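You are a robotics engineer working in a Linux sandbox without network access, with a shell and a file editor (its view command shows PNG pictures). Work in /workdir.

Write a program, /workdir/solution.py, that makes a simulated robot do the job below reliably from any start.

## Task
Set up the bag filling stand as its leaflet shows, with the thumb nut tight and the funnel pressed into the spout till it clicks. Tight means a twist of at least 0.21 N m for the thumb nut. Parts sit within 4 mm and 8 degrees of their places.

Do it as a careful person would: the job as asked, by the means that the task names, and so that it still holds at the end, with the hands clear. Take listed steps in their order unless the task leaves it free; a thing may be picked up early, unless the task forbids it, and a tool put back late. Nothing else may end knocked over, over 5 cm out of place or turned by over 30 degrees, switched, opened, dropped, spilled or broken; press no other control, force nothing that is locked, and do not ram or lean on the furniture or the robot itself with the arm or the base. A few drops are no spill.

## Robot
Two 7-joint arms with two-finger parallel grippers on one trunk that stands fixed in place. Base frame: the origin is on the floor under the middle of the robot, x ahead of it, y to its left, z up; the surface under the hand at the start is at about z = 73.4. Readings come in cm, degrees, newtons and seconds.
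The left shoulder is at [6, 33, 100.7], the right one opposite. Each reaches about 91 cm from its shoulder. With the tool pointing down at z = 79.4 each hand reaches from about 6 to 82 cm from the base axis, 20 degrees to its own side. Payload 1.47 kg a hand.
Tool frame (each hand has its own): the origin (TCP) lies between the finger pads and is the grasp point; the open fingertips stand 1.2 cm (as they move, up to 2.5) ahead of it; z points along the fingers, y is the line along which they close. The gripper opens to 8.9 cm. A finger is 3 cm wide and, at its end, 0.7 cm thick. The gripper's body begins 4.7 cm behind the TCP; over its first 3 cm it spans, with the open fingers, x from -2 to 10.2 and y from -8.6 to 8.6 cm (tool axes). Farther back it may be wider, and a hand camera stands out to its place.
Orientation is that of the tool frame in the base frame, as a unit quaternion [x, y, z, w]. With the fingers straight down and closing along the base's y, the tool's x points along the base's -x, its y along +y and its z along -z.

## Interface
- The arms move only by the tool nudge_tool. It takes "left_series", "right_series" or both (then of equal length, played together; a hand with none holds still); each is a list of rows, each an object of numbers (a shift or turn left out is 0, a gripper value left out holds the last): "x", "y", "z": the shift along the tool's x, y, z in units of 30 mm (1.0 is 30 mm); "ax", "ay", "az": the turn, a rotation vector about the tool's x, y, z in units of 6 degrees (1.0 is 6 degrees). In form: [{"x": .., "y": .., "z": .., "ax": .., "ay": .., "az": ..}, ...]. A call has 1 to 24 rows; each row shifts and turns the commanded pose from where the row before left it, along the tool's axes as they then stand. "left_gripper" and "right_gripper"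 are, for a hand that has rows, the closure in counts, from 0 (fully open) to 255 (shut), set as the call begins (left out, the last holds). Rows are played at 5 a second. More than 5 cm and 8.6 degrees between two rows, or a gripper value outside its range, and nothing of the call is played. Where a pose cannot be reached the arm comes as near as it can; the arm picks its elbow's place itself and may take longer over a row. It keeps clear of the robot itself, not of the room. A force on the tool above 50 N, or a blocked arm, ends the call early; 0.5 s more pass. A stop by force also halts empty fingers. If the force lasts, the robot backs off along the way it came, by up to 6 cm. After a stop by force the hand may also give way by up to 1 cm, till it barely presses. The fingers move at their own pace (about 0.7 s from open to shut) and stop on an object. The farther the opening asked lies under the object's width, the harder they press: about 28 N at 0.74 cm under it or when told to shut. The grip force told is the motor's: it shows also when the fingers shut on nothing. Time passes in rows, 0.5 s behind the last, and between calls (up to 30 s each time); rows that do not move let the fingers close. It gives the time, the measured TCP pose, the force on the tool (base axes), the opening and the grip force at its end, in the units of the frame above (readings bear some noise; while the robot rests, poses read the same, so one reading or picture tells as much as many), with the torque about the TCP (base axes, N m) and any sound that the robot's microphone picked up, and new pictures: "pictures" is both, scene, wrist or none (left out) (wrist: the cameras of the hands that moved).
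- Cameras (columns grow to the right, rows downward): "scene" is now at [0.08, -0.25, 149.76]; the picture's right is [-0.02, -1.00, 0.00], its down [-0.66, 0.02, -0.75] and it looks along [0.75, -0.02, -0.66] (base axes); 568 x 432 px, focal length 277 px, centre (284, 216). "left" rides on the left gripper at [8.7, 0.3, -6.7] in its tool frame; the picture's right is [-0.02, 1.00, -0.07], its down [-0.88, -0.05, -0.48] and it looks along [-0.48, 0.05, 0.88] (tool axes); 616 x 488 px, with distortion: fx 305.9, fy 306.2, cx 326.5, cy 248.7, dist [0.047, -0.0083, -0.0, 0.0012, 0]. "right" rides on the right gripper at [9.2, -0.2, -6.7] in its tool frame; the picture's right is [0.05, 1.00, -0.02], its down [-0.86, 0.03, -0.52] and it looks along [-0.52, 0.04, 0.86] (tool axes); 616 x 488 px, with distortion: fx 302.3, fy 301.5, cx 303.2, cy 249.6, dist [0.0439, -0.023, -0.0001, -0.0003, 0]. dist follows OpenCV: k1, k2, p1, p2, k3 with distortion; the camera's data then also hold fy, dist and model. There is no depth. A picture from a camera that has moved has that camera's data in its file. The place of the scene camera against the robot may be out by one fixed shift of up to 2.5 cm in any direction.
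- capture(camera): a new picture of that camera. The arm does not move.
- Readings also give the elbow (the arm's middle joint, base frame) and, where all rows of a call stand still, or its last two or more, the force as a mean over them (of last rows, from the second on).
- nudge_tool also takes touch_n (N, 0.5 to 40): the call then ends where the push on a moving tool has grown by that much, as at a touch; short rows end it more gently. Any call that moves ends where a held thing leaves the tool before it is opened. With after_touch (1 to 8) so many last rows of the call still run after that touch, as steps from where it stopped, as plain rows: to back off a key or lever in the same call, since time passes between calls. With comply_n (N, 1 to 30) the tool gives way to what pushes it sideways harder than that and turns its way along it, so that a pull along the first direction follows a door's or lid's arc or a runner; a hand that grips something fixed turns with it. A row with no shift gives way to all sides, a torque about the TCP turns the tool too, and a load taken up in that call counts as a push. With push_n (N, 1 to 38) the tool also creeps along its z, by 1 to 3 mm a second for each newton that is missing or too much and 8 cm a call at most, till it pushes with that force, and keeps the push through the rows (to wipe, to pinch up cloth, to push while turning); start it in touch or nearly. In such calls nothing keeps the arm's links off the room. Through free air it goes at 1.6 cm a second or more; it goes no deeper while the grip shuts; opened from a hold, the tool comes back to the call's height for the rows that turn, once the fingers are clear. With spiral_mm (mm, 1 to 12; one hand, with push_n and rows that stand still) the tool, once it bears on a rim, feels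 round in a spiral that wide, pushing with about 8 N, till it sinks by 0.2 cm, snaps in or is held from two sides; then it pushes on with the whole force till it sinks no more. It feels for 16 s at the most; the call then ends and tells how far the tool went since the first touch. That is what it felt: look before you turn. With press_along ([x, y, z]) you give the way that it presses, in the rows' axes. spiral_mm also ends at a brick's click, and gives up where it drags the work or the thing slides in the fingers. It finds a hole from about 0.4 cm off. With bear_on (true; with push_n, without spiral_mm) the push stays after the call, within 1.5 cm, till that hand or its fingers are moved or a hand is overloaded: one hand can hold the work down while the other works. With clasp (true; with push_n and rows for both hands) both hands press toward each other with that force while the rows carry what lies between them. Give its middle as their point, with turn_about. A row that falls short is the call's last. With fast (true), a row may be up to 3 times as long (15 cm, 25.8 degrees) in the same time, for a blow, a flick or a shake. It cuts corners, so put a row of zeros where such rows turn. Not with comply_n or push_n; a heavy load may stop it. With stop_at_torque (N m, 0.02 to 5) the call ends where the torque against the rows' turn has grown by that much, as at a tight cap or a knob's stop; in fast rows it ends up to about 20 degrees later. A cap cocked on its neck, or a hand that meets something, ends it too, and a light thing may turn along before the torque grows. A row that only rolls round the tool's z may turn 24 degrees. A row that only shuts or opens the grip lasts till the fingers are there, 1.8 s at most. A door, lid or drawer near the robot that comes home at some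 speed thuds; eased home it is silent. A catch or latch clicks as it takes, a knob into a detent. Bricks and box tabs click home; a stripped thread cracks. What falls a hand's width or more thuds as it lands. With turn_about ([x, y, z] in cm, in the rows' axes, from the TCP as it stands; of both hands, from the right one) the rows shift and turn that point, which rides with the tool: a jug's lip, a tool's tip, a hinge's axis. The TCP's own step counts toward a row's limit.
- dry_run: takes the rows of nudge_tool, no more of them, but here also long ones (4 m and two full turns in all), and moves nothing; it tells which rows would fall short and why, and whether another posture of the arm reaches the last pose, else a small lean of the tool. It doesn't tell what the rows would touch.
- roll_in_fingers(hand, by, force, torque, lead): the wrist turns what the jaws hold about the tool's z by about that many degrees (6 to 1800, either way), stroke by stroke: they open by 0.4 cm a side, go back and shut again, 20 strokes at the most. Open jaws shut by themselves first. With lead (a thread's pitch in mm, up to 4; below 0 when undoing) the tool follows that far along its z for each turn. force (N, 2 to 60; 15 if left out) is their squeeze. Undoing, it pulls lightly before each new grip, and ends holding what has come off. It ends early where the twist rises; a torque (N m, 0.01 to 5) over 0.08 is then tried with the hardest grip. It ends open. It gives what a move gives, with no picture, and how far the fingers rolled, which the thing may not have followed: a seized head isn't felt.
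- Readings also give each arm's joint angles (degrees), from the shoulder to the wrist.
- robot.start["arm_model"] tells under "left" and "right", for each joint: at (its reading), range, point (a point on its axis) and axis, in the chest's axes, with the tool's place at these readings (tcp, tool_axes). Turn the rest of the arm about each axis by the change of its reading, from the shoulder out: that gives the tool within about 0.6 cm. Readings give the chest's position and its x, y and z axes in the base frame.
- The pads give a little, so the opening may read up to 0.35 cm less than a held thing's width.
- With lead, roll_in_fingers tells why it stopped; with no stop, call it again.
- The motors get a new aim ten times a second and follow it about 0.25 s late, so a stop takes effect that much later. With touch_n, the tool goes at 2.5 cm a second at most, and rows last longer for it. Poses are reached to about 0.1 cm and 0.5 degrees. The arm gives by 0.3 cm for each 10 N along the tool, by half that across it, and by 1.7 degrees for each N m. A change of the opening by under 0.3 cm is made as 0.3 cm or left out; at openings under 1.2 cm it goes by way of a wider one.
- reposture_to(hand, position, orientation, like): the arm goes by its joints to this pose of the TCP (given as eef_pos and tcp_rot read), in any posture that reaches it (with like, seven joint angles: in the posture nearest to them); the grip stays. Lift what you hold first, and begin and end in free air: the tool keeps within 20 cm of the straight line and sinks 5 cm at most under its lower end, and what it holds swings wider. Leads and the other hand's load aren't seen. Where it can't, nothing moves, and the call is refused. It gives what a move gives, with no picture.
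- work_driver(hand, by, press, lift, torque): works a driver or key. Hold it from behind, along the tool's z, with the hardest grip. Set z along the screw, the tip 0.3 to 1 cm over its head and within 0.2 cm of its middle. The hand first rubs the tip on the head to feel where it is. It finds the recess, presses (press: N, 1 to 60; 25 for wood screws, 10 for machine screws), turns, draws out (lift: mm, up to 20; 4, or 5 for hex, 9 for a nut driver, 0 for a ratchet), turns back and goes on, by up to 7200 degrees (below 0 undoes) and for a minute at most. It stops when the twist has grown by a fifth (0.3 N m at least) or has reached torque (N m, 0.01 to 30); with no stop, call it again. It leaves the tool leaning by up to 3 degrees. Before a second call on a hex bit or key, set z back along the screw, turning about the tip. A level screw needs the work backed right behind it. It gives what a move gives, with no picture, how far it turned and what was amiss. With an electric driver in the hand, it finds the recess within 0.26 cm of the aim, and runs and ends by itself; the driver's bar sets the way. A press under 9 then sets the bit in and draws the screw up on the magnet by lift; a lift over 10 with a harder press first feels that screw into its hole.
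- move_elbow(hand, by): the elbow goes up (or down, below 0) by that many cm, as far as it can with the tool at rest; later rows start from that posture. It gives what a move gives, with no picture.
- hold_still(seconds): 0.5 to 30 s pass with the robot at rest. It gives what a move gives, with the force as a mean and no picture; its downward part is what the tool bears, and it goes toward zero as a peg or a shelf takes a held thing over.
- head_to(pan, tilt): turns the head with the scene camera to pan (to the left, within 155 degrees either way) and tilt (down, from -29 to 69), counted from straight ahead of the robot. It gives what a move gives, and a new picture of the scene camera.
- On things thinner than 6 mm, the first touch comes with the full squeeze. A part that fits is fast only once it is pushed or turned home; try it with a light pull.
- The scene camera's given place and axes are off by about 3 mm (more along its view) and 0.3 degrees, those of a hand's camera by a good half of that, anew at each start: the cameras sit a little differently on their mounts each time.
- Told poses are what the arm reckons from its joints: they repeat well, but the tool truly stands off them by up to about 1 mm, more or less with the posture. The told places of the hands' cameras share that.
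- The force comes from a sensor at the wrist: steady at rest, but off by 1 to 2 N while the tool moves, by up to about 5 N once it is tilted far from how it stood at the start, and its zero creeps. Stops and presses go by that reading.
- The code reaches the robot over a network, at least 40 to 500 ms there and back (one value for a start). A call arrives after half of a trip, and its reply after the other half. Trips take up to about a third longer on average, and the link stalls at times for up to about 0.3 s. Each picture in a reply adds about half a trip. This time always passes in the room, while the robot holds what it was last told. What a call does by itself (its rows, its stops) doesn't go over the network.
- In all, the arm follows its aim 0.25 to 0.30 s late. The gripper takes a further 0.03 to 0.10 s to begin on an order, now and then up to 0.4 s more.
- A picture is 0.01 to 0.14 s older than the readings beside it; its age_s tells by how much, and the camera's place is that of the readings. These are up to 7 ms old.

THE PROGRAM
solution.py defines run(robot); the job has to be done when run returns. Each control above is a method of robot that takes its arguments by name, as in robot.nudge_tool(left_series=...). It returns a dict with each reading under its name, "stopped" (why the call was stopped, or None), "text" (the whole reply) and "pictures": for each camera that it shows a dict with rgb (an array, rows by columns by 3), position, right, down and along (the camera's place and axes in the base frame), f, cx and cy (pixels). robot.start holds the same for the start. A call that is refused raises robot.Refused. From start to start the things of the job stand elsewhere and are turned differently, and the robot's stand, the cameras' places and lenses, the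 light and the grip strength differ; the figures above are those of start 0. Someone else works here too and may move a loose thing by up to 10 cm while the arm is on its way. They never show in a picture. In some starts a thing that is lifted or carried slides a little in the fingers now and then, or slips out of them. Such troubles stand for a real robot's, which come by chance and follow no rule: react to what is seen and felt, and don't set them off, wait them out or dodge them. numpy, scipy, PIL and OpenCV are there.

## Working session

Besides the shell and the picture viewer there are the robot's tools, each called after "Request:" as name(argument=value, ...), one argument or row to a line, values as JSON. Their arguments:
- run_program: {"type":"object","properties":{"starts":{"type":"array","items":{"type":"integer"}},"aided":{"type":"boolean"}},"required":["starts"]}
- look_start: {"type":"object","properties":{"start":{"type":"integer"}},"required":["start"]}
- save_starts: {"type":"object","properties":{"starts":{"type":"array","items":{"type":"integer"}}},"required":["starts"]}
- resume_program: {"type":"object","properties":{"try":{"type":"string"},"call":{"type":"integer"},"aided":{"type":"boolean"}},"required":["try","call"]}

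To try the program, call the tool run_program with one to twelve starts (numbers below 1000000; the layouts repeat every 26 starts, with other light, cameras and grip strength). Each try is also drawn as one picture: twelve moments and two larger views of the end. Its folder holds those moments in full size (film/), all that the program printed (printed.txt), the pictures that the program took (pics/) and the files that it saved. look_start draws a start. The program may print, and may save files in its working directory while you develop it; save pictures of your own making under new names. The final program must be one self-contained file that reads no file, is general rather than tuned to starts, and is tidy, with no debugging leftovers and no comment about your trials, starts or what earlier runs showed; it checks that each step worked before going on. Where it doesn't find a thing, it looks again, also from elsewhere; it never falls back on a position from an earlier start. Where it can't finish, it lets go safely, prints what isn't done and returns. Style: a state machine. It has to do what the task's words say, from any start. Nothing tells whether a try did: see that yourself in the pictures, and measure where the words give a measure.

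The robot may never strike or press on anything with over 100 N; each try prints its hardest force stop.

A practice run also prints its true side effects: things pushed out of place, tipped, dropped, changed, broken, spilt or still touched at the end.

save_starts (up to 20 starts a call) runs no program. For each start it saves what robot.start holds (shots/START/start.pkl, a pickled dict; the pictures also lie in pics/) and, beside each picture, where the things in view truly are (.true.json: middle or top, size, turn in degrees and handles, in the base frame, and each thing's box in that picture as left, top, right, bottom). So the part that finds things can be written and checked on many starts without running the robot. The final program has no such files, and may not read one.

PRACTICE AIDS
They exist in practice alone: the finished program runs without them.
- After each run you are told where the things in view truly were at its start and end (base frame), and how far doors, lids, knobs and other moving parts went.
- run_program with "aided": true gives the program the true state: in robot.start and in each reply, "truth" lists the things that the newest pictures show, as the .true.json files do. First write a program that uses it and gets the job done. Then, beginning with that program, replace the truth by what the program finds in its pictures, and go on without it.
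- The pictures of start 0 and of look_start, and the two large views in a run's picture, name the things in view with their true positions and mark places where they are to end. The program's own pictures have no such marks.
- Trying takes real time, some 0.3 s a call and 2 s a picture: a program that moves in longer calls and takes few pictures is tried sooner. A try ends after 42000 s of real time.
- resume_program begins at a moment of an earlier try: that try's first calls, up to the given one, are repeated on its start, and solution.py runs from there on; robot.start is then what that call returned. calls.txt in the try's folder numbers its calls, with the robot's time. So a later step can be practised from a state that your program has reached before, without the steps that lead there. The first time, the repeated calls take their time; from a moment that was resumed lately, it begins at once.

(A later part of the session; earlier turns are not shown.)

Request:
run_program(
  starts=[23,24,25,39,40,41,42,43,44,45],
  aided=false,
)

```text
start 23: the program ran to its end; ended at 697 s after 358 calls; force stops 0; side effects: none; picture: runs/035_start23/film.png
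truly, at the start (base frame, cm): spill dish middle [66.3, 20.3, 74.3], turned -11.0 degrees; spacer sleeve middle [56.6, 13.8, 79.3], turned -87.0 degrees; ring arm middle [52.8, 29.0, 73.8], turned -35.0 degrees; bag spout middle [52.2, -3.0, 76.1], turned 105.0 degrees; thumb nut middle [59.2, -12.8, 73.8], turned 96.0 degrees; filling funnel middle [74.0, -13.6, 76.8], turned -2.0 degrees; filling stand base middle [62.7, 3.5, 81.3], turned -148.0 degrees; burnt bar middle [51.9, -38.1, 74.7], turned -41.0 degrees
truly, at the end (base frame, cm): spill dish middle [61.5, 5.3, 75.5], turned -40.0 degrees; spacer sleeve middle [65.4, -1.3, 80.5], turned -101.0 degrees; ring arm middle [63.3, 2.4, 87.5], turned -150.0 degrees; bag spout middle [61.6, 5.3, 86.7], turned 149.0 degrees; thumb nut middle [65.4, -1.4, 89.0], turned -67.0 degrees; filling funnel middle [61.6, 5.3, 92.2], turned 27.0 degrees; scrap tray middle [54.5, -67.9, 74.2], turned -101.0 degrees; burnt bar middle [51.9, -38.1, 74.7], turned -41.0 degrees; bar rest middle [51.9, -38.1, 73.7], turned -41.0 degrees; sealer press arm middle [70.7, -73.6, 96.9], turned to 100.0 degrees (shut 0.0, open 100.0); terminal nut middle [71.5, -64.1, 80.6], turned -95.0 degrees
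truly, parts that move: sealer press arm turns from 0 (shut) to 100 (open) degrees: 100 at the start, 100 to 100 on the way, 100 at the end
The stand base is found.
The spill dish is in its place.
The spacer sleeve is in its place.
Setback: the ring arm has slipped out of the fingers.
Setback: the ring arm has slipped out of the fingers.
The ring arm is in its place.
Setback: the thumb nut has slipped out of the fingers.
The thumb nut is in its place.
The thumb nut is tight at 0.33 N m.
The bag spout is in its place.
The funnel is in its place.
The funnel has clicked into the spout.
The bag filling stand is set up.

start 24: the program ran to its end; ended at 690 s after 389 calls; force stops 0; side effects: none; picture: runs/035_start24/film.png
truly, at the start (base frame, cm): spill dish middle [76.0, 32.8, 73.6], turned 39.0 degrees; spacer sleeve middle [66.0, 17.3, 78.7], turned -93.0 degrees; ring arm middle [55.7, -11.2, 73.1], turned 45.0 degrees; bag spout middle [54.1, 17.4, 75.5], turned -31.0 degrees; thumb nut middle [54.5, 9.8, 73.1], turned 85.0 degrees; filling funnel middle [79.5, -14.0, 76.1], turned 68.0 degrees; terminal nut middle [74.4, -25.7, 80.9], turned -73.0 degrees; burnt bar middle [61.4, -33.0, 74.1], turned -46.0 degrees; bar rest middle [61.4, -33.0, 73.0], turned -46.0 degrees; funnel rest middle [75.8, -3.9, 73.8], turned 103.0 degrees
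truly, at the end (base frame, cm): spill dish middle [70.6, 9.7, 74.8], turned 29.0 degrees; spacer sleeve middle [78.0, 12.3, 80.0], turned -104.0 degrees; ring arm middle [73.8, 10.7, 87.1], turned -70.0 degrees; bag spout middle [70.6, 9.6, 86.3], turned -24.0 degrees; thumb nut middle [78.0, 12.3, 88.6], turned -5.0 degrees; filling funnel middle [70.5, 9.6, 91.9], turned 150.0 degrees
truly, parts that move: sealer press arm turns from 0 (shut) to 100 (open) degrees: 100 at the start, 100 to 100 on the way, 100 at the end
The stand base is found.
The spill dish is in its place.
The spacer sleeve is in its place.
The ring arm is in its place.
The thumb nut is in its place.
The thumb nut is tight at 0.37 N m.
The bag spout is in its place.
The funnel is in its place.
The funnel has clicked into the spout.
The bag filling stand is set up.

start 25: the program ran to its end; ended at 834 s after 463 calls; force stops 0; side effects: none; picture: runs/035_start25/film.png
truly, at the start (base frame, cm): spill dish middle [36.9, 15.3, 73.3], turned 38.0 degrees; spacer sleeve middle [70.2, 14.1, 78.6], turned -59.0 degrees; ring arm middle [53.3, -11.2, 72.8], turned 47.0 degrees; bag spout middle [72.7, 22.0, 75.2], turned -94.0 degrees; thumb nut middle [62.8, -12.7, 72.7], turned 139.0 degrees; filling funnel middle [80.0, -16.8, 75.2], turned -94.0 degrees; filling stand base middle [65.1, 2.9, 80.6], turned -80.0 degrees; burnt bar middle [59.5, -39.7, 73.8], turned -120.0 degrees; bar rest middle [59.5, -39.7, 72.6], turned -120.0 degrees; funnel rest middle [72.6, -11.6, 73.5], turned -14.0 degrees; terminal nut middle [75.3, -34.1, 80.7], turned -84.0 degrees
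truly, at the end (base frame, cm): spill dish middle [62.8, 2.8, 74.5], turned -23.0 degrees; spacer sleeve middle [70.9, 3.8, 79.8], turned -37.0 degrees; ring arm middle [66.3, 3.2, 87.1], turned -83.0 degrees; bag spout middle [62.9, 2.8, 86.2], turned -43.0 degrees; thumb nut middle [70.9, 3.8, 88.6], turned -123.0 degrees; filling funnel middle [62.8, 2.8, 92.0], turned -40.0 degrees; scrap tray middle [61.8, -66.0, 73.1], turned -98.0 degrees; burnt bar middle [59.5, -39.7, 73.8], turned -120.0 degrees; bar rest middle [59.5, -39.7, 72.6], turned -120.0 degrees
truly, parts that move: sealer press arm turns from 0 (shut) to 100 (open) degrees: 100 at the start, 100 to 100 on the way, 100 at the end
The stand base is found.
The spill dish is in its place.
The spacer sleeve is in its place.
The ring arm is in its place.
The thumb nut is in its place.
The thumb nut is tight at 0.37 N m.
The bag spout is in its place.
Setback: the funnel had to be drawn into the open.
Setback: the funnel had to be drawn into the open.
Setback: the funnel had to be drawn into the open.
Setback: the funnel had to be drawn into the open.
The funnel is in its place.
The funnel has clicked into the spout.
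The bag filling stand is set up.

start 39: the program ran to its end; ended at 586 s after 309 calls; force stops 0; side effects: none; picture: runs/035_start39/film.png
truly, at the start (base frame, cm): spill dish middle [79.0, -1.0, 74.5], turned 16.0 degrees; spacer sleeve middle [64.4, -3.9, 79.9], turned -115.0 degrees; ring arm middle [73.3, 11.3, 74.0], turned 110.0 degrees; bag spout middle [50.4, -8.7, 76.5], turned 82.0 degrees; thumb nut middle [75.6, -27.7, 73.9], turned -103.0 degrees; filling funnel middle [61.0, -37.9, 76.5], turned -87.0 degrees; filling stand base middle [66.7, -17.8, 82.1], turned -47.0 degrees; burnt bar middle [50.8, -51.4, 75.0], turned -92.0 degrees; bar rest middle [50.8, -51.4, 73.8], turned -92.0 degrees
truly, at the end (base frame, cm): spill dish middle [64.9, -19.5, 75.8], turned 3.0 degrees; spacer sleeve middle [71.0, -13.8, 81.2], turned -101.0 degrees; ring arm middle [67.5, -17.1, 88.8], turned -47.0 degrees; bag spout middle [64.8, -19.5, 87.9], turned 95.0 degrees; thumb nut middle [70.9, -13.9, 90.3], turned 69.0 degrees; filling funnel middle [64.8, -19.5, 93.8], turned 36.0 degrees; burnt bar middle [50.8, -51.4, 75.0], turned -92.0 degrees; bar rest middle [50.8, -51.4, 73.8], turned -92.0 degrees; sealer press arm middle [63.2, -85.2, 100.6], turned to 100.0 degrees (shut 0.0, open 100.0); scrap tray middle [43.1, -82.2, 74.3], turned -119.0 degrees; new bar middle [66.8, -63.8, 80.6], turned -100.0 degrees; terminal nut middle [68.6, -53.3, 81.9], turned -100.0 degrees; terminal nut middle [65.0, -74.4, 81.9], turned -100.0 degrees; bag sealer middle [65.9, -67.6, 79.4], turned -100.0 degrees
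truly, parts that move: sealer press arm turns from 0 (shut) to 100 (open) degrees: 100 at the start, 100 to 100 on the way, 100 at the end
The stand base is found.
The spill dish is in its place.
The spacer sleeve is in its place.
The ring arm is in its place.
The thumb nut is in its place.
The thumb nut is tight at 0.39 N m.
The bag spout is in its place.
The funnel is in its place.
The funnel has clicked into the spout.
The bag filling stand is set up.

start 40: the program ran to its end; ended at 739 s after 464 calls; force stops 0; side effects: none; picture: runs/035_start40/film.png
truly, at the start (base frame, cm): spill dish middle [59.8, 33.2, 74.9], turned -13.0 degrees; spacer sleeve middle [66.7, 23.7, 80.1], turned -101.0 degrees; ring arm middle [59.5, 8.7, 74.4], turned 14.0 degrees; bag spout middle [47.7, 11.7, 76.8], turned -128.0 degrees; thumb nut middle [63.0, -12.0, 74.4], turned 56.0 degrees; filling funnel middle [72.4, -11.1, 77.5], turned -173.0 degrees
truly, at the end (base frame, cm): spill dish middle [70.9, 11.1, 76.1], turned 20.0 degrees; spacer sleeve middle [78.5, 13.1, 81.3], turned -87.0 degrees; ring arm middle [74.1, 11.9, 88.5], turned -74.0 degrees; bag spout middle [70.9, 11.0, 87.6], turned -74.0 degrees; filling funnel middle [70.9, 11.0, 93.3], turned -121.0 degrees; scrap tray middle [66.2, -57.6, 74.7], turned -80.0 degrees
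truly, parts that move: sealer press arm turns from 0 (shut) to 100 (open) degrees: 100 at the start, 100 to 100 on the way, 100 at the end
The stand base is found.
The spill dish is in its place.
The spacer sleeve is in its place.
The ring arm is in its place.
The thumb nut is in its place.
The thumb nut is tight at 0.36 N m.
The bag spout is in its place.
The funnel is in its place.
The funnel has clicked into the spout.
The bag filling stand is set up.

start 41: the program ran to its end; ended at 609 s after 383 calls; force stops 0; side effects: none; picture: runs/035_start41/film.png
truly, at the start (base frame, cm): spill dish middle [65.7, 24.6, 74.3], turned -173.0 degrees; spacer sleeve middle [63.3, 10.5, 79.4], turned -111.0 degrees; ring arm middle [44.4, 15.7, 73.8], turned -175.0 degrees; bag spout middle [50.9, 28.7, 76.2], turned -71.0 degrees; thumb nut middle [48.4, 4.1, 73.7], turned -65.0 degrees; filling funnel middle [47.3, -12.1, 76.8], turned -126.0 degrees; filling stand base middle [62.8, 0.6, 81.5], turned -110.0 degrees; funnel rest middle [66.1, -16.2, 74.5], turned -125.0 degrees; burnt bar middle [51.7, -42.4, 74.7], turned -69.0 degrees; terminal nut middle [66.7, -40.4, 80.7], turned -86.0 degrees; bar rest middle [51.7, -42.4, 73.6], turned -69.0 degrees
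truly, at the end (base frame, cm): spill dish middle [60.7, 1.1, 75.5], turned -119.0 degrees; spacer sleeve middle [68.0, -1.7, 80.6], turned -103.0 degrees; ring arm middle [63.9, -0.1, 87.8], turned -110.0 degrees; bag spout middle [60.7, 1.1, 86.9], turned -90.0 degrees; filling funnel middle [60.7, 1.1, 92.5], turned -84.0 degrees; sealer press arm middle [68.6, -68.9, 97.3], turned to 100.0 degrees (shut 0.0, open 100.0); burnt bar middle [51.7, -42.4, 74.7], turned -69.0 degrees; bar rest middle [51.7, -42.4, 73.6], turned -69.0 degrees; scrap tray middle [58.7, -67.5, 74.1], turned -86.0 degrees; terminal nut middle [67.9, -59.3, 80.7], turned -86.0 degrees; new bar middle [67.3, -49.9, 79.6], turned -86.0 degrees; terminal nut middle [66.7, -40.4, 80.7], turned -86.0 degrees; bag sealer middle [67.2, -53.3, 78.5], turned -86.0 degrees
truly, parts that move: sealer press arm turns from 0 (shut) to 100 (open) degrees: 100 at the start, 100 to 100 on the way, 100 at the end
The stand base is found.
The spill dish is in its place.
The spacer sleeve is in its place.
The ring arm is in its place.
The thumb nut is in its place.
The thumb nut is tight at 0.39 N m.
Setback: the bag spout is not where it was.
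The bag spout is in its place.
The funnel is in its place.
The funnel has clicked into the spout.
The bag filling stand is set up.

start 42: the program ran to its end; ended at 678 s after 430 calls; force stops 0; side effects: none; picture: runs/035_start42/film.png
truly, at the start (base frame, cm): spill dish middle [70.9, 9.5, 73.8], turned -177.0 degrees; spacer sleeve middle [59.5, -5.6, 78.9], turned -110.0 degrees; ring arm middle [78.8, -4.5, 73.3], turned 47.0 degrees; bag spout middle [47.7, -26.5, 75.7], turned -2.0 degrees; thumb nut middle [55.3, -13.0, 73.3], turned -52.0 degrees; filling funnel middle [56.1, -32.0, 76.3], turned -16.0 degrees
truly, at the end (base frame, cm): spill dish middle [69.6, -18.8, 75.0], turned 99.0 degrees; spacer sleeve middle [76.4, -15.0, 80.1], turned -105.0 degrees; ring arm middle [72.5, -17.1, 87.2], turned -61.0 degrees; bag spout middle [69.6, -18.6, 86.3], turned 42.0 degrees; thumb nut middle [76.4, -14.9, 88.6], turned -174.0 degrees; filling funnel middle [69.6, -18.6, 91.8], turned -34.0 degrees; sealer press arm middle [52.5, -84.7, 98.3], turned to 100.0 degrees (shut 0.0, open 100.0); burnt bar middle [51.3, -52.1, 74.4], turned -116.0 degrees; bar rest middle [51.3, -52.1, 73.2], turned -116.0 degrees; new bar middle [59.1, -65.5, 79.5], turned -109.0 degrees; terminal nut middle [55.9, -74.9, 80.8], turned -109.0 degrees; terminal nut middle [62.4, -56.0, 80.8], turned -109.0 degrees; bag sealer middle [57.7, -68.8, 78.4], turned -109.0 degrees; scrap tray middle [38.4, -84.4, 73.7], turned -98.0 degrees
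truly, parts that move: sealer press arm turns from 0 (shut) to 100 (open) degrees: 100 at the start, 100 to 100 on the way, 100 at the end
The stand base is found.
Setback: the spill dish has slipped out of the fingers.
Setback: the spill dish is not in its place.
The spill dish is in its place.
The spacer sleeve is in its place.
The ring arm is in its place.
The thumb nut is in its place.
The thumb nut is tight at 0.34 N m.
The bag spout is in its place.
The funnel is in its place.
The funnel has clicked into the spout.
The bag filling stand is set up.

start 43: the program ran to its end; ended at 666 s after 388 calls; force stops 0; side effects: none; picture: runs/035_start43/film.png
truly, at the start (base frame, cm): spill dish middle [68.7, 22.9, 75.2], turned -102.0 degrees; spacer sleeve middle [54.2, 10.8, 80.3], turned -81.0 degrees; ring arm middle [46.7, 12.5, 74.7], turned -30.0 degrees; bag spout middle [67.6, 34.7, 77.1], turned -96.0 degrees; thumb nut middle [63.5, -23.8, 74.6], turned 74.0 degrees; filling funnel middle [48.6, -6.6, 77.7], turned 68.0 degrees; burnt bar middle [59.6, -41.4, 75.7], turned -92.0 degrees; bar rest middle [59.6, -41.4, 74.6], turned -92.0 degrees
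truly, at the end (base frame, cm): spill dish middle [64.7, 5.6, 76.4], turned -111.0 degrees; spacer sleeve middle [70.7, 0.7, 81.6], turned -78.0 degrees; ring arm middle [67.3, 3.5, 88.7], turned -129.0 degrees; bag spout middle [64.6, 5.7, 87.9], turned -105.0 degrees; thumb nut middle [70.8, 0.7, 90.2], turned -113.0 degrees; filling funnel middle [64.6, 5.7, 93.5], turned 38.0 degrees; burnt bar middle [59.6, -41.4, 75.7], turned -92.0 degrees; bar rest middle [59.6, -41.4, 74.6], turned -92.0 degrees; terminal nut middle [70.2, -44.8, 81.5], turned -71.0 degrees; scrap tray middle [65.6, -67.2, 75.0], turned -83.0 degrees
truly, parts that move: sealer press arm turns from 0 (shut) to 100 (open) degrees: 100 at the start, 100 to 100 on the way, 100 at the end
The stand base is found.
The spill dish is in its place.
The spacer sleeve is in its place.
The ring arm is in its place.
The thumb nut is in its place.
The thumb nut is tight at 0.38 N m.
The bag spout is in its place.
The funnel is in its place.
The funnel has clicked into the spout.
The bag filling stand is set up.

start 44: the program ran to its end; ended at 651 s after 349 calls; force stops 0; side effects: none; picture: runs/035_start44/film.png
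truly, at the start (base frame, cm): spill dish middle [65.5, 12.0, 74.0], turned 75.0 degrees; spacer sleeve middle [68.2, -3.4, 79.3], turned -76.0 degrees; ring arm middle [47.4, 7.7, 73.5], turned -101.0 degrees; bag spout middle [57.1, -11.6, 76.0], turned -129.0 degrees; thumb nut middle [79.1, -3.5, 73.5], turned 112.0 degrees; filling funnel middle [61.5, -28.8, 76.6], turned -92.0 degrees; filling stand base middle [69.4, -15.8, 81.4], turned -105.0 degrees; burnt bar middle [55.0, -50.5, 74.5], turned -145.0 degrees
truly, at the end (base frame, cm): spill dish middle [67.2, -15.3, 75.3], turned 89.0 degrees; spacer sleeve middle [75.0, -17.3, 80.6], turned -76.0 degrees; ring arm middle [70.5, -16.1, 87.9], turned -105.0 degrees; bag spout middle [67.1, -15.2, 87.1], turned -143.0 degrees; thumb nut middle [74.9, -17.3, 89.5], turned 108.0 degrees; filling funnel middle [67.1, -15.2, 92.8], turned -109.0 degrees; burnt bar middle [55.0, -50.5, 74.5], turned -145.0 degrees; bar rest middle [55.0, -50.5, 73.4], turned -145.0 degrees; terminal nut middle [71.5, -58.0, 80.8], turned -95.0 degrees
The stand base is found.
The spill dish is in its place.
The spacer sleeve is in its place.
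The ring arm is in its place.
The thumb nut is in its place.
The thumb nut is tight at 0.38 N m.
The bag spout is in its place.
The funnel is in its place.
The funnel has clicked into the spout.
The bag filling stand is set up.

start 45: the program ran to its end; ended at 697 s after 377 calls; force stops 0; side effects: none; picture: runs/035_start45/film.png
truly, at the start (base frame, cm): spill dish middle [72.5, 19.7, 73.8], turned -167.0 degrees; spacer sleeve middle [65.0, 12.4, 78.9], turned -99.0 degrees; ring arm middle [43.4, 7.6, 73.3], turned -166.0 degrees; bag spout middle [61.5, 27.7, 75.7], turned 122.0 degrees; thumb nut middle [61.4, -20.4, 73.3], turned -168.0 degrees; filling funnel middle [50.1, -11.5, 76.3], turned 19.0 degrees; burnt bar middle [56.0, -33.5, 74.3], turned -79.0 degrees; bar rest middle [56.0, -33.5, 73.2], turned -79.0 degrees; funnel rest middle [74.2, -17.7, 74.0], turned -120.0 degrees; filling stand base middle [68.3, -2.3, 81.0], turned -98.0 degrees; new bar middle [69.3, -49.4, 80.0], turned -84.0 degrees; bag sealer middle [69.3, -53.3, 78.8], turned -84.0 degrees; terminal nut middle [70.3, -60.2, 81.4], turned -84.0 degrees
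truly, at the end (base frame, cm): spill dish middle [66.3, -2.3, 75.0], turned -173.0 degrees; spacer sleeve middle [74.0, -3.4, 80.2], turned -119.0 degrees; ring arm middle [69.6, -2.8, 87.3], turned -98.0 degrees; bag spout middle [66.2, -2.3, 86.5], turned 82.0 degrees; thumb nut middle [74.1, -3.3, 88.8], turned 13.0 degrees; filling funnel middle [66.2, -2.3, 92.1], turned -34.0 degrees; sealer press arm middle [71.4, -71.2, 100.3], turned to 100.0 degrees (shut 0.0, open 100.0); scrap tray middle [57.0, -72.6, 73.6], turned -70.0 degrees; terminal nut middle [70.3, -60.2, 81.4], turned -84.0 degrees; new bar middle [69.3, -49.4, 80.0], turned -84.0 degrees; burnt bar middle [56.0, -33.5, 74.3], turned -79.0 degrees
truly, parts that move: sealer press arm turns from 0 (shut) to 100 (open) degrees: 100 at the start, 100 to 100 on the way, 100 at the end
The stand base is found.
The spill dish is in its place.
The spacer sleeve is in its place.
The ring arm is in its place.
The thumb nut is in its place.
The thumb nut is tight at 0.35 N m.
The bag spout is in its place.
The funnel is in its place.
The funnel has clicked into the spout.
The bag filling stand is set up.
```

View /workdir/runs/035_start25/film.png

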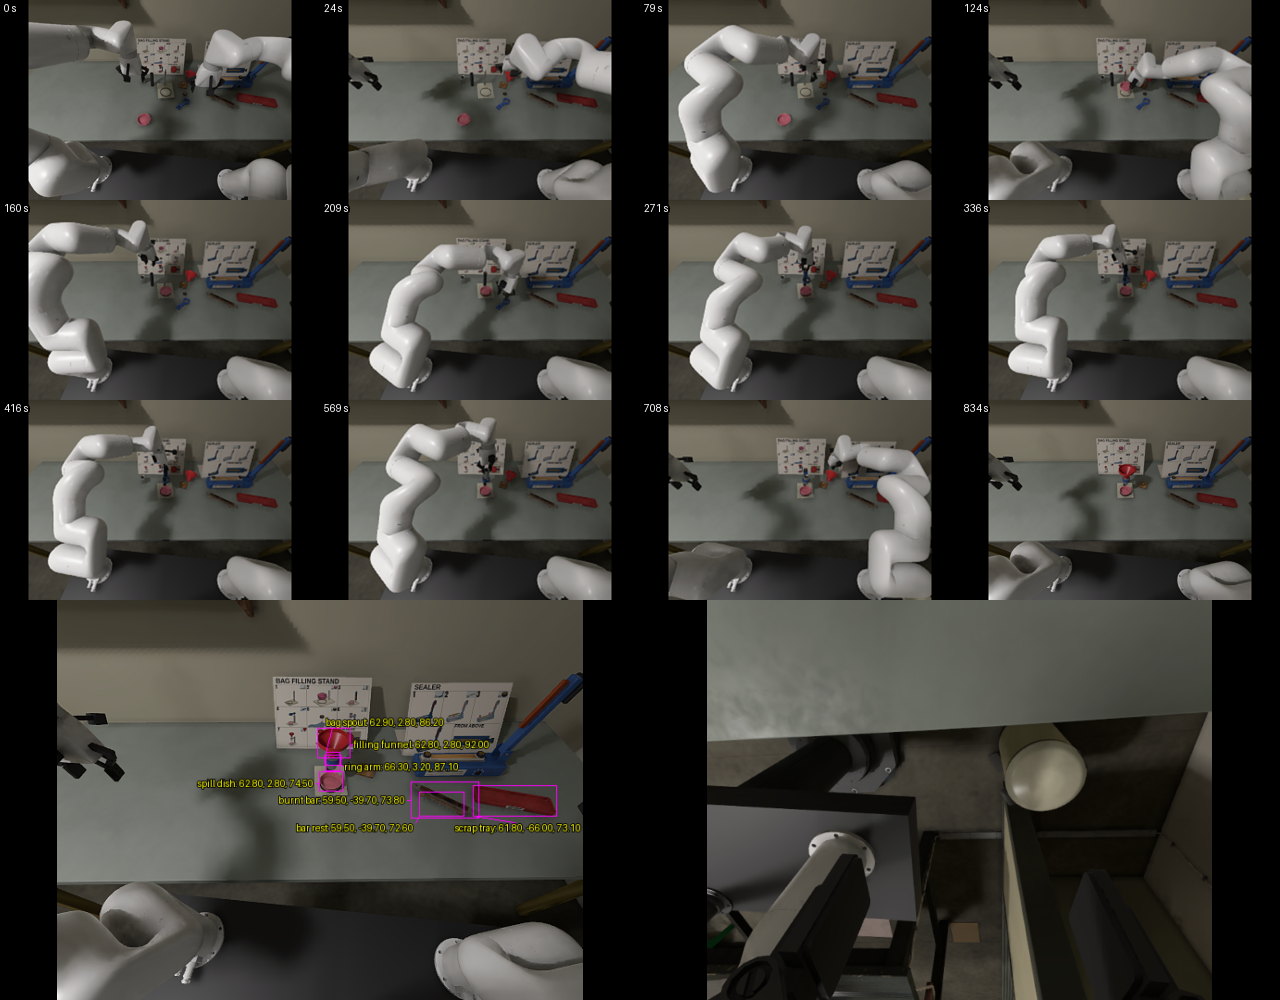

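View /workdir/runs/035_start23/film.png

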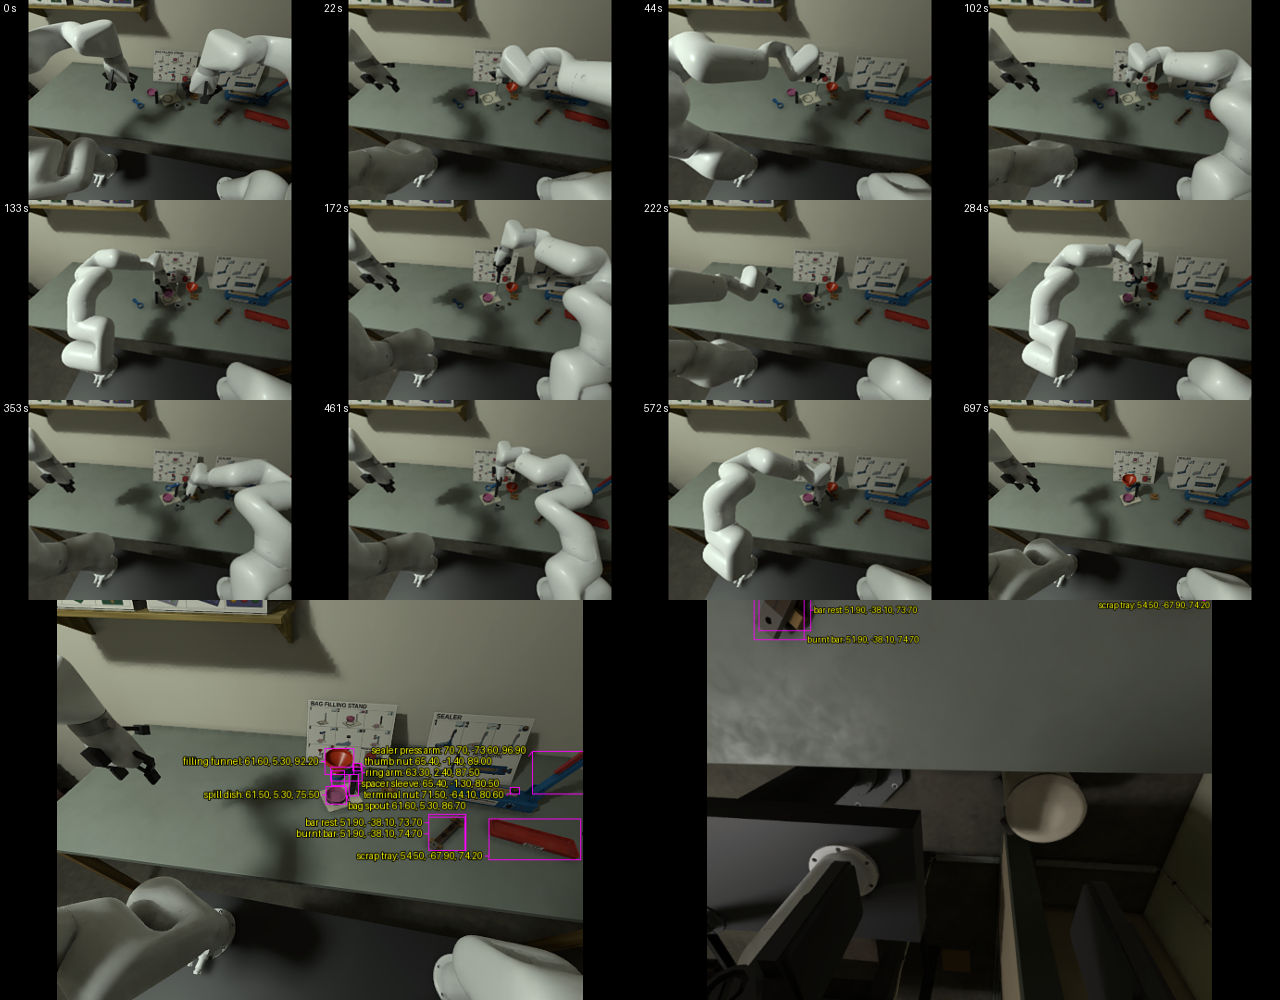

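```bash
cd /workdir && ls runs/035_start25 runs/035_start25/film; wc -l runs/035_start25/calls.txt; ls runs/035_start25/pics | wc -l; sed -n 300,463p runs/035_start25/calls.txt | cut -c1-150 | head -170
```

```text
runs/035_start25:
calls.txt
film
film.png
pics
printed.txt
solution.py

runs/035_start25/film:
00_0s.png
01_24s.png
02_79s.png
03_124s.png
04_160s.png
05_209s.png
06_271s.png
07_336s.png
08_416s.png
09_569s.png
10_708s.png
11_834s.png
463 runs/035_start25/calls.txt
216
300 499.2 s nudge_tool
301 501.2 s nudge_tool
302 506.1 s nudge_tool
303 507.3 s nudge_tool
304 508.6 s nudge_tool
305 509.8 s nudge_tool
306 511.1 s nudge_tool
307 512.4 s nudge_tool
308 513.6 s nudge_tool
309 514.9 s nudge_tool
310 516.3 s nudge_tool
311 517.8 s nudge_tool
312 519.3 s nudge_tool
313 520.8 s nudge_tool
314 522.2 s nudge_tool
315 523.7 s nudge_tool
316 524.9 s nudge_tool
317 527.0 s nudge_tool
318 527.3 s capture
319 528.6 s nudge_tool
320 529.4 s nudge_tool
321 530.3 s nudge_tool
322 531.3 s nudge_tool
323 532.4 s nudge_tool
324 533.6 s nudge_tool
325 534.9 s nudge_tool
326 536.3 s nudge_tool
327 537.8 s nudge_tool
328 539.2 s nudge_tool
329 540.7 s nudge_tool
330 542.2 s nudge_tool
331 543.2 s nudge_tool
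332 544.9 s nudge_tool
333 545.0 s capture
334 549.5 s nudge_tool
335 549.6 s capture
336 553.8 s nudge_tool
337 554.0 s capture
338 555.6 s nudge_tool
339 555.8 s capture
340 558.6 s nudge_tool
341 560.4 s nudge_tool
342 562.2 s nudge_tool
343 562.4 s capture
344 566.0 s nudge_tool
345 566.2 s capture
346 568.0 s nudge_tool
347 569.1 s nudge_tool
348 569.2 s capture
349 575.1 s nudge_tool
350 576.0 s nudge_tool
351 577.5 s nudge_tool
352 578.9 s nudge_tool
353 580.4 s nudge_tool
354 581.5 s nudge_tool
355 583.1 s nudge_tool
356 583.3 s capture
357 586.9 s nudge_tool
358 587.1 s capture
359 592.2 s nudge_tool
360 593.6 s reposture_to
361 598.9 s nudge_tool
362 603.2 s nudge_tool
363 608.2 s nudge_tool
364 609.3 s nudge_tool
365 611.2 s nudge_tool
366 612.3 s nudge_tool
367 614.1 s nudge_tool
368 616.6 s nudge_tool
369 616.8 s capture
370 618.6 s nudge_tool
371 618.7 s capture
372 620.4 s nudge_tool
373 620.5 s capture
374 635.7 s nudge_tool
375 639.8 s nudge_tool
376 644.9 s nudge_tool
377 646.0 s nudge_tool
378 647.6 s nudge_tool
379 648.7 s nudge_tool
380 650.3 s nudge_tool
381 652.8 s nudge_tool
382 652.9 s capture
383 654.7 s nudge_tool
384 654.9 s capture
385 656.5 s nudge_tool
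386 656.6 s capture
387 672.6 s nudge_tool
388 676.7 s nudge_tool
389 681.7 s nudge_tool
390 682.8 s nudge_tool
391 684.8 s nudge_tool
392 685.9 s nudge_tool
393 687.5 s nudge_tool
394 690.0 s nudge_tool
395 690.1 s capture
396 692.1 s nudge_tool
397 692.3 s capture
398 693.9 s nudge_tool
399 694.0 s capture
400 708.5 s nudge_tool
401 712.5 s nudge_tool
402 717.6 s nudge_tool
403 718.6 s nudge_tool
404 720.5 s nudge_tool
405 721.5 s nudge_tool
406 723.4 s nudge_tool
407 725.9 s nudge_tool
408 726.0 s capture
409 727.8 s nudge_tool
410 728.0 s capture
411 729.6 s nudge_tool
412 729.7 s capture
413 746.4 s nudge_tool
414 746.5 s capture
415 748.9 s nudge_tool
416 749.0 s capture
417 751.9 s nudge_tool
418 753.2 s nudge_tool
419 755.0 s nudge_tool
420 755.1 s capture
421 759.6 s nudge_tool
422 759.8 s capture
423 761.8 s nudge_tool
424 762.6 s nudge_tool
425 763.5 s nudge_tool
426 763.6 s capture
427 765.1 s nudge_tool
428 768.6 s nudge_tool
429 769.6 s nudge_tool
430 771.3 s nudge_tool
431 771.5 s capture
432 775.8 s nudge_tool
433 775.9 s capture
434 778.1 s reposture_to
435 782.7 s nudge_tool
436 784.6 s reposture_to
437 790.4 s nudge_tool
438 796.5 s nudge_tool
439 797.3 s nudge_tool
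440 798.2 s nudge_tool
441 799.0 s nudge_tool
442 799.9 s nudge_tool
443 800.7 s nudge_tool
444 801.6 s nudge_tool
445 802.5 s nudge_tool
446 803.4 s nudge_tool
447 804.2 s nudge_tool
448 805.1 s nudge_tool
449 806.0 s nudge_tool
450 806.9 s nudge_tool
451 808.3 s nudge_tool
452 809.8 s nudge_tool
453 811.2 s nudge_tool
454 812.7 s nudge_tool
455 814.2 s nudge_tool
456 815.7 s nudge_tool
457 817.8 s nudge_tool
458 819.4 s reposture_to
459 822.7 s nudge_tool
460 822.8 s capture
461 828.6 s nudge_tool
462 828.7 s capture
463 834.1 s nudge_tool
```

```bash
cd /workdir && ls runs/035_start25/pics | grep png | tail -32 | tr '\n' ' '; cat dev/mont.py
```

```text
336_left.png 356_left.png 372_left.png 374_left.png 376_left.png 378_left.png 382_left.png 384_left.png 387_left.png 396_left.png 398_left.png 410_right.png 412_right.png 414_right.png 424_right.png 426_right.png 428_right.png 438_right.png 440_right.png 442_right.png 452_right.png 454_right.png 456_right.png 459_right.png 461_right.png 465_right.png 467_right.png 471_right.png 476_right.png 478_right.png 506_left.png 508_left.png import sys, cv2, numpy as np
def mont(files, out, cols=3, scale=1.0, labels=None):
    ims=[cv2.imread(f) if isinstance(f,str) else f for f in files]
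    h=max(i.shape[0] for i in ims); w=max(i.shape[1] for i in ims)
    rows=(len(ims)+cols-1)//cols
    M=np.zeros((rows*h,cols*w,3),np.uint8)
    for k,i in enumerate(ims):
        r,c=divmod(k,cols); M[r*h:r*h+i.shape[0],c*w:c*w+i.shape[1]]=i
        lab=labels[k] if labels else (files[k][-40:] if isinstance(files[k],str) else '')
        cv2.putText(M,lab,(c*w+3,r*h+14),0,0.45,(0,255,255),1)
    if scale!=1: M=cv2.resize(M,None,fx=scale,fy=scale,interpolation=cv2.INTER_AREA if scale<1 else cv2.INTER_CUBIC)
    cv2.imwrite(out,M)
if __name__=='__main__':
    mont(sys.argv[4:],sys.argv[1],int(sys.argv[2]),float(sys.argv[3]))
```

```bash
cd /workdir/runs/035_start25/pics && ls | grep png | head -12 | tr '\n' ' '; F=$(ls | grep right.png | sed -n 7p); python3 /workdir/dev/mont.py /workdir/dev/m.png 3 0.8 $F 414_right.png 428_right.png 442_right.png 456_right.png 459_right.png 461_right.png 465_right.png 506_left.png
```

```text
000_left.png 000_right.png 000_scene.png 001_left.png 002_right.png 008_right.png 010_right.png 013_right.png 015_right.png 017_right.png 020_right.png 024_left.png 
```

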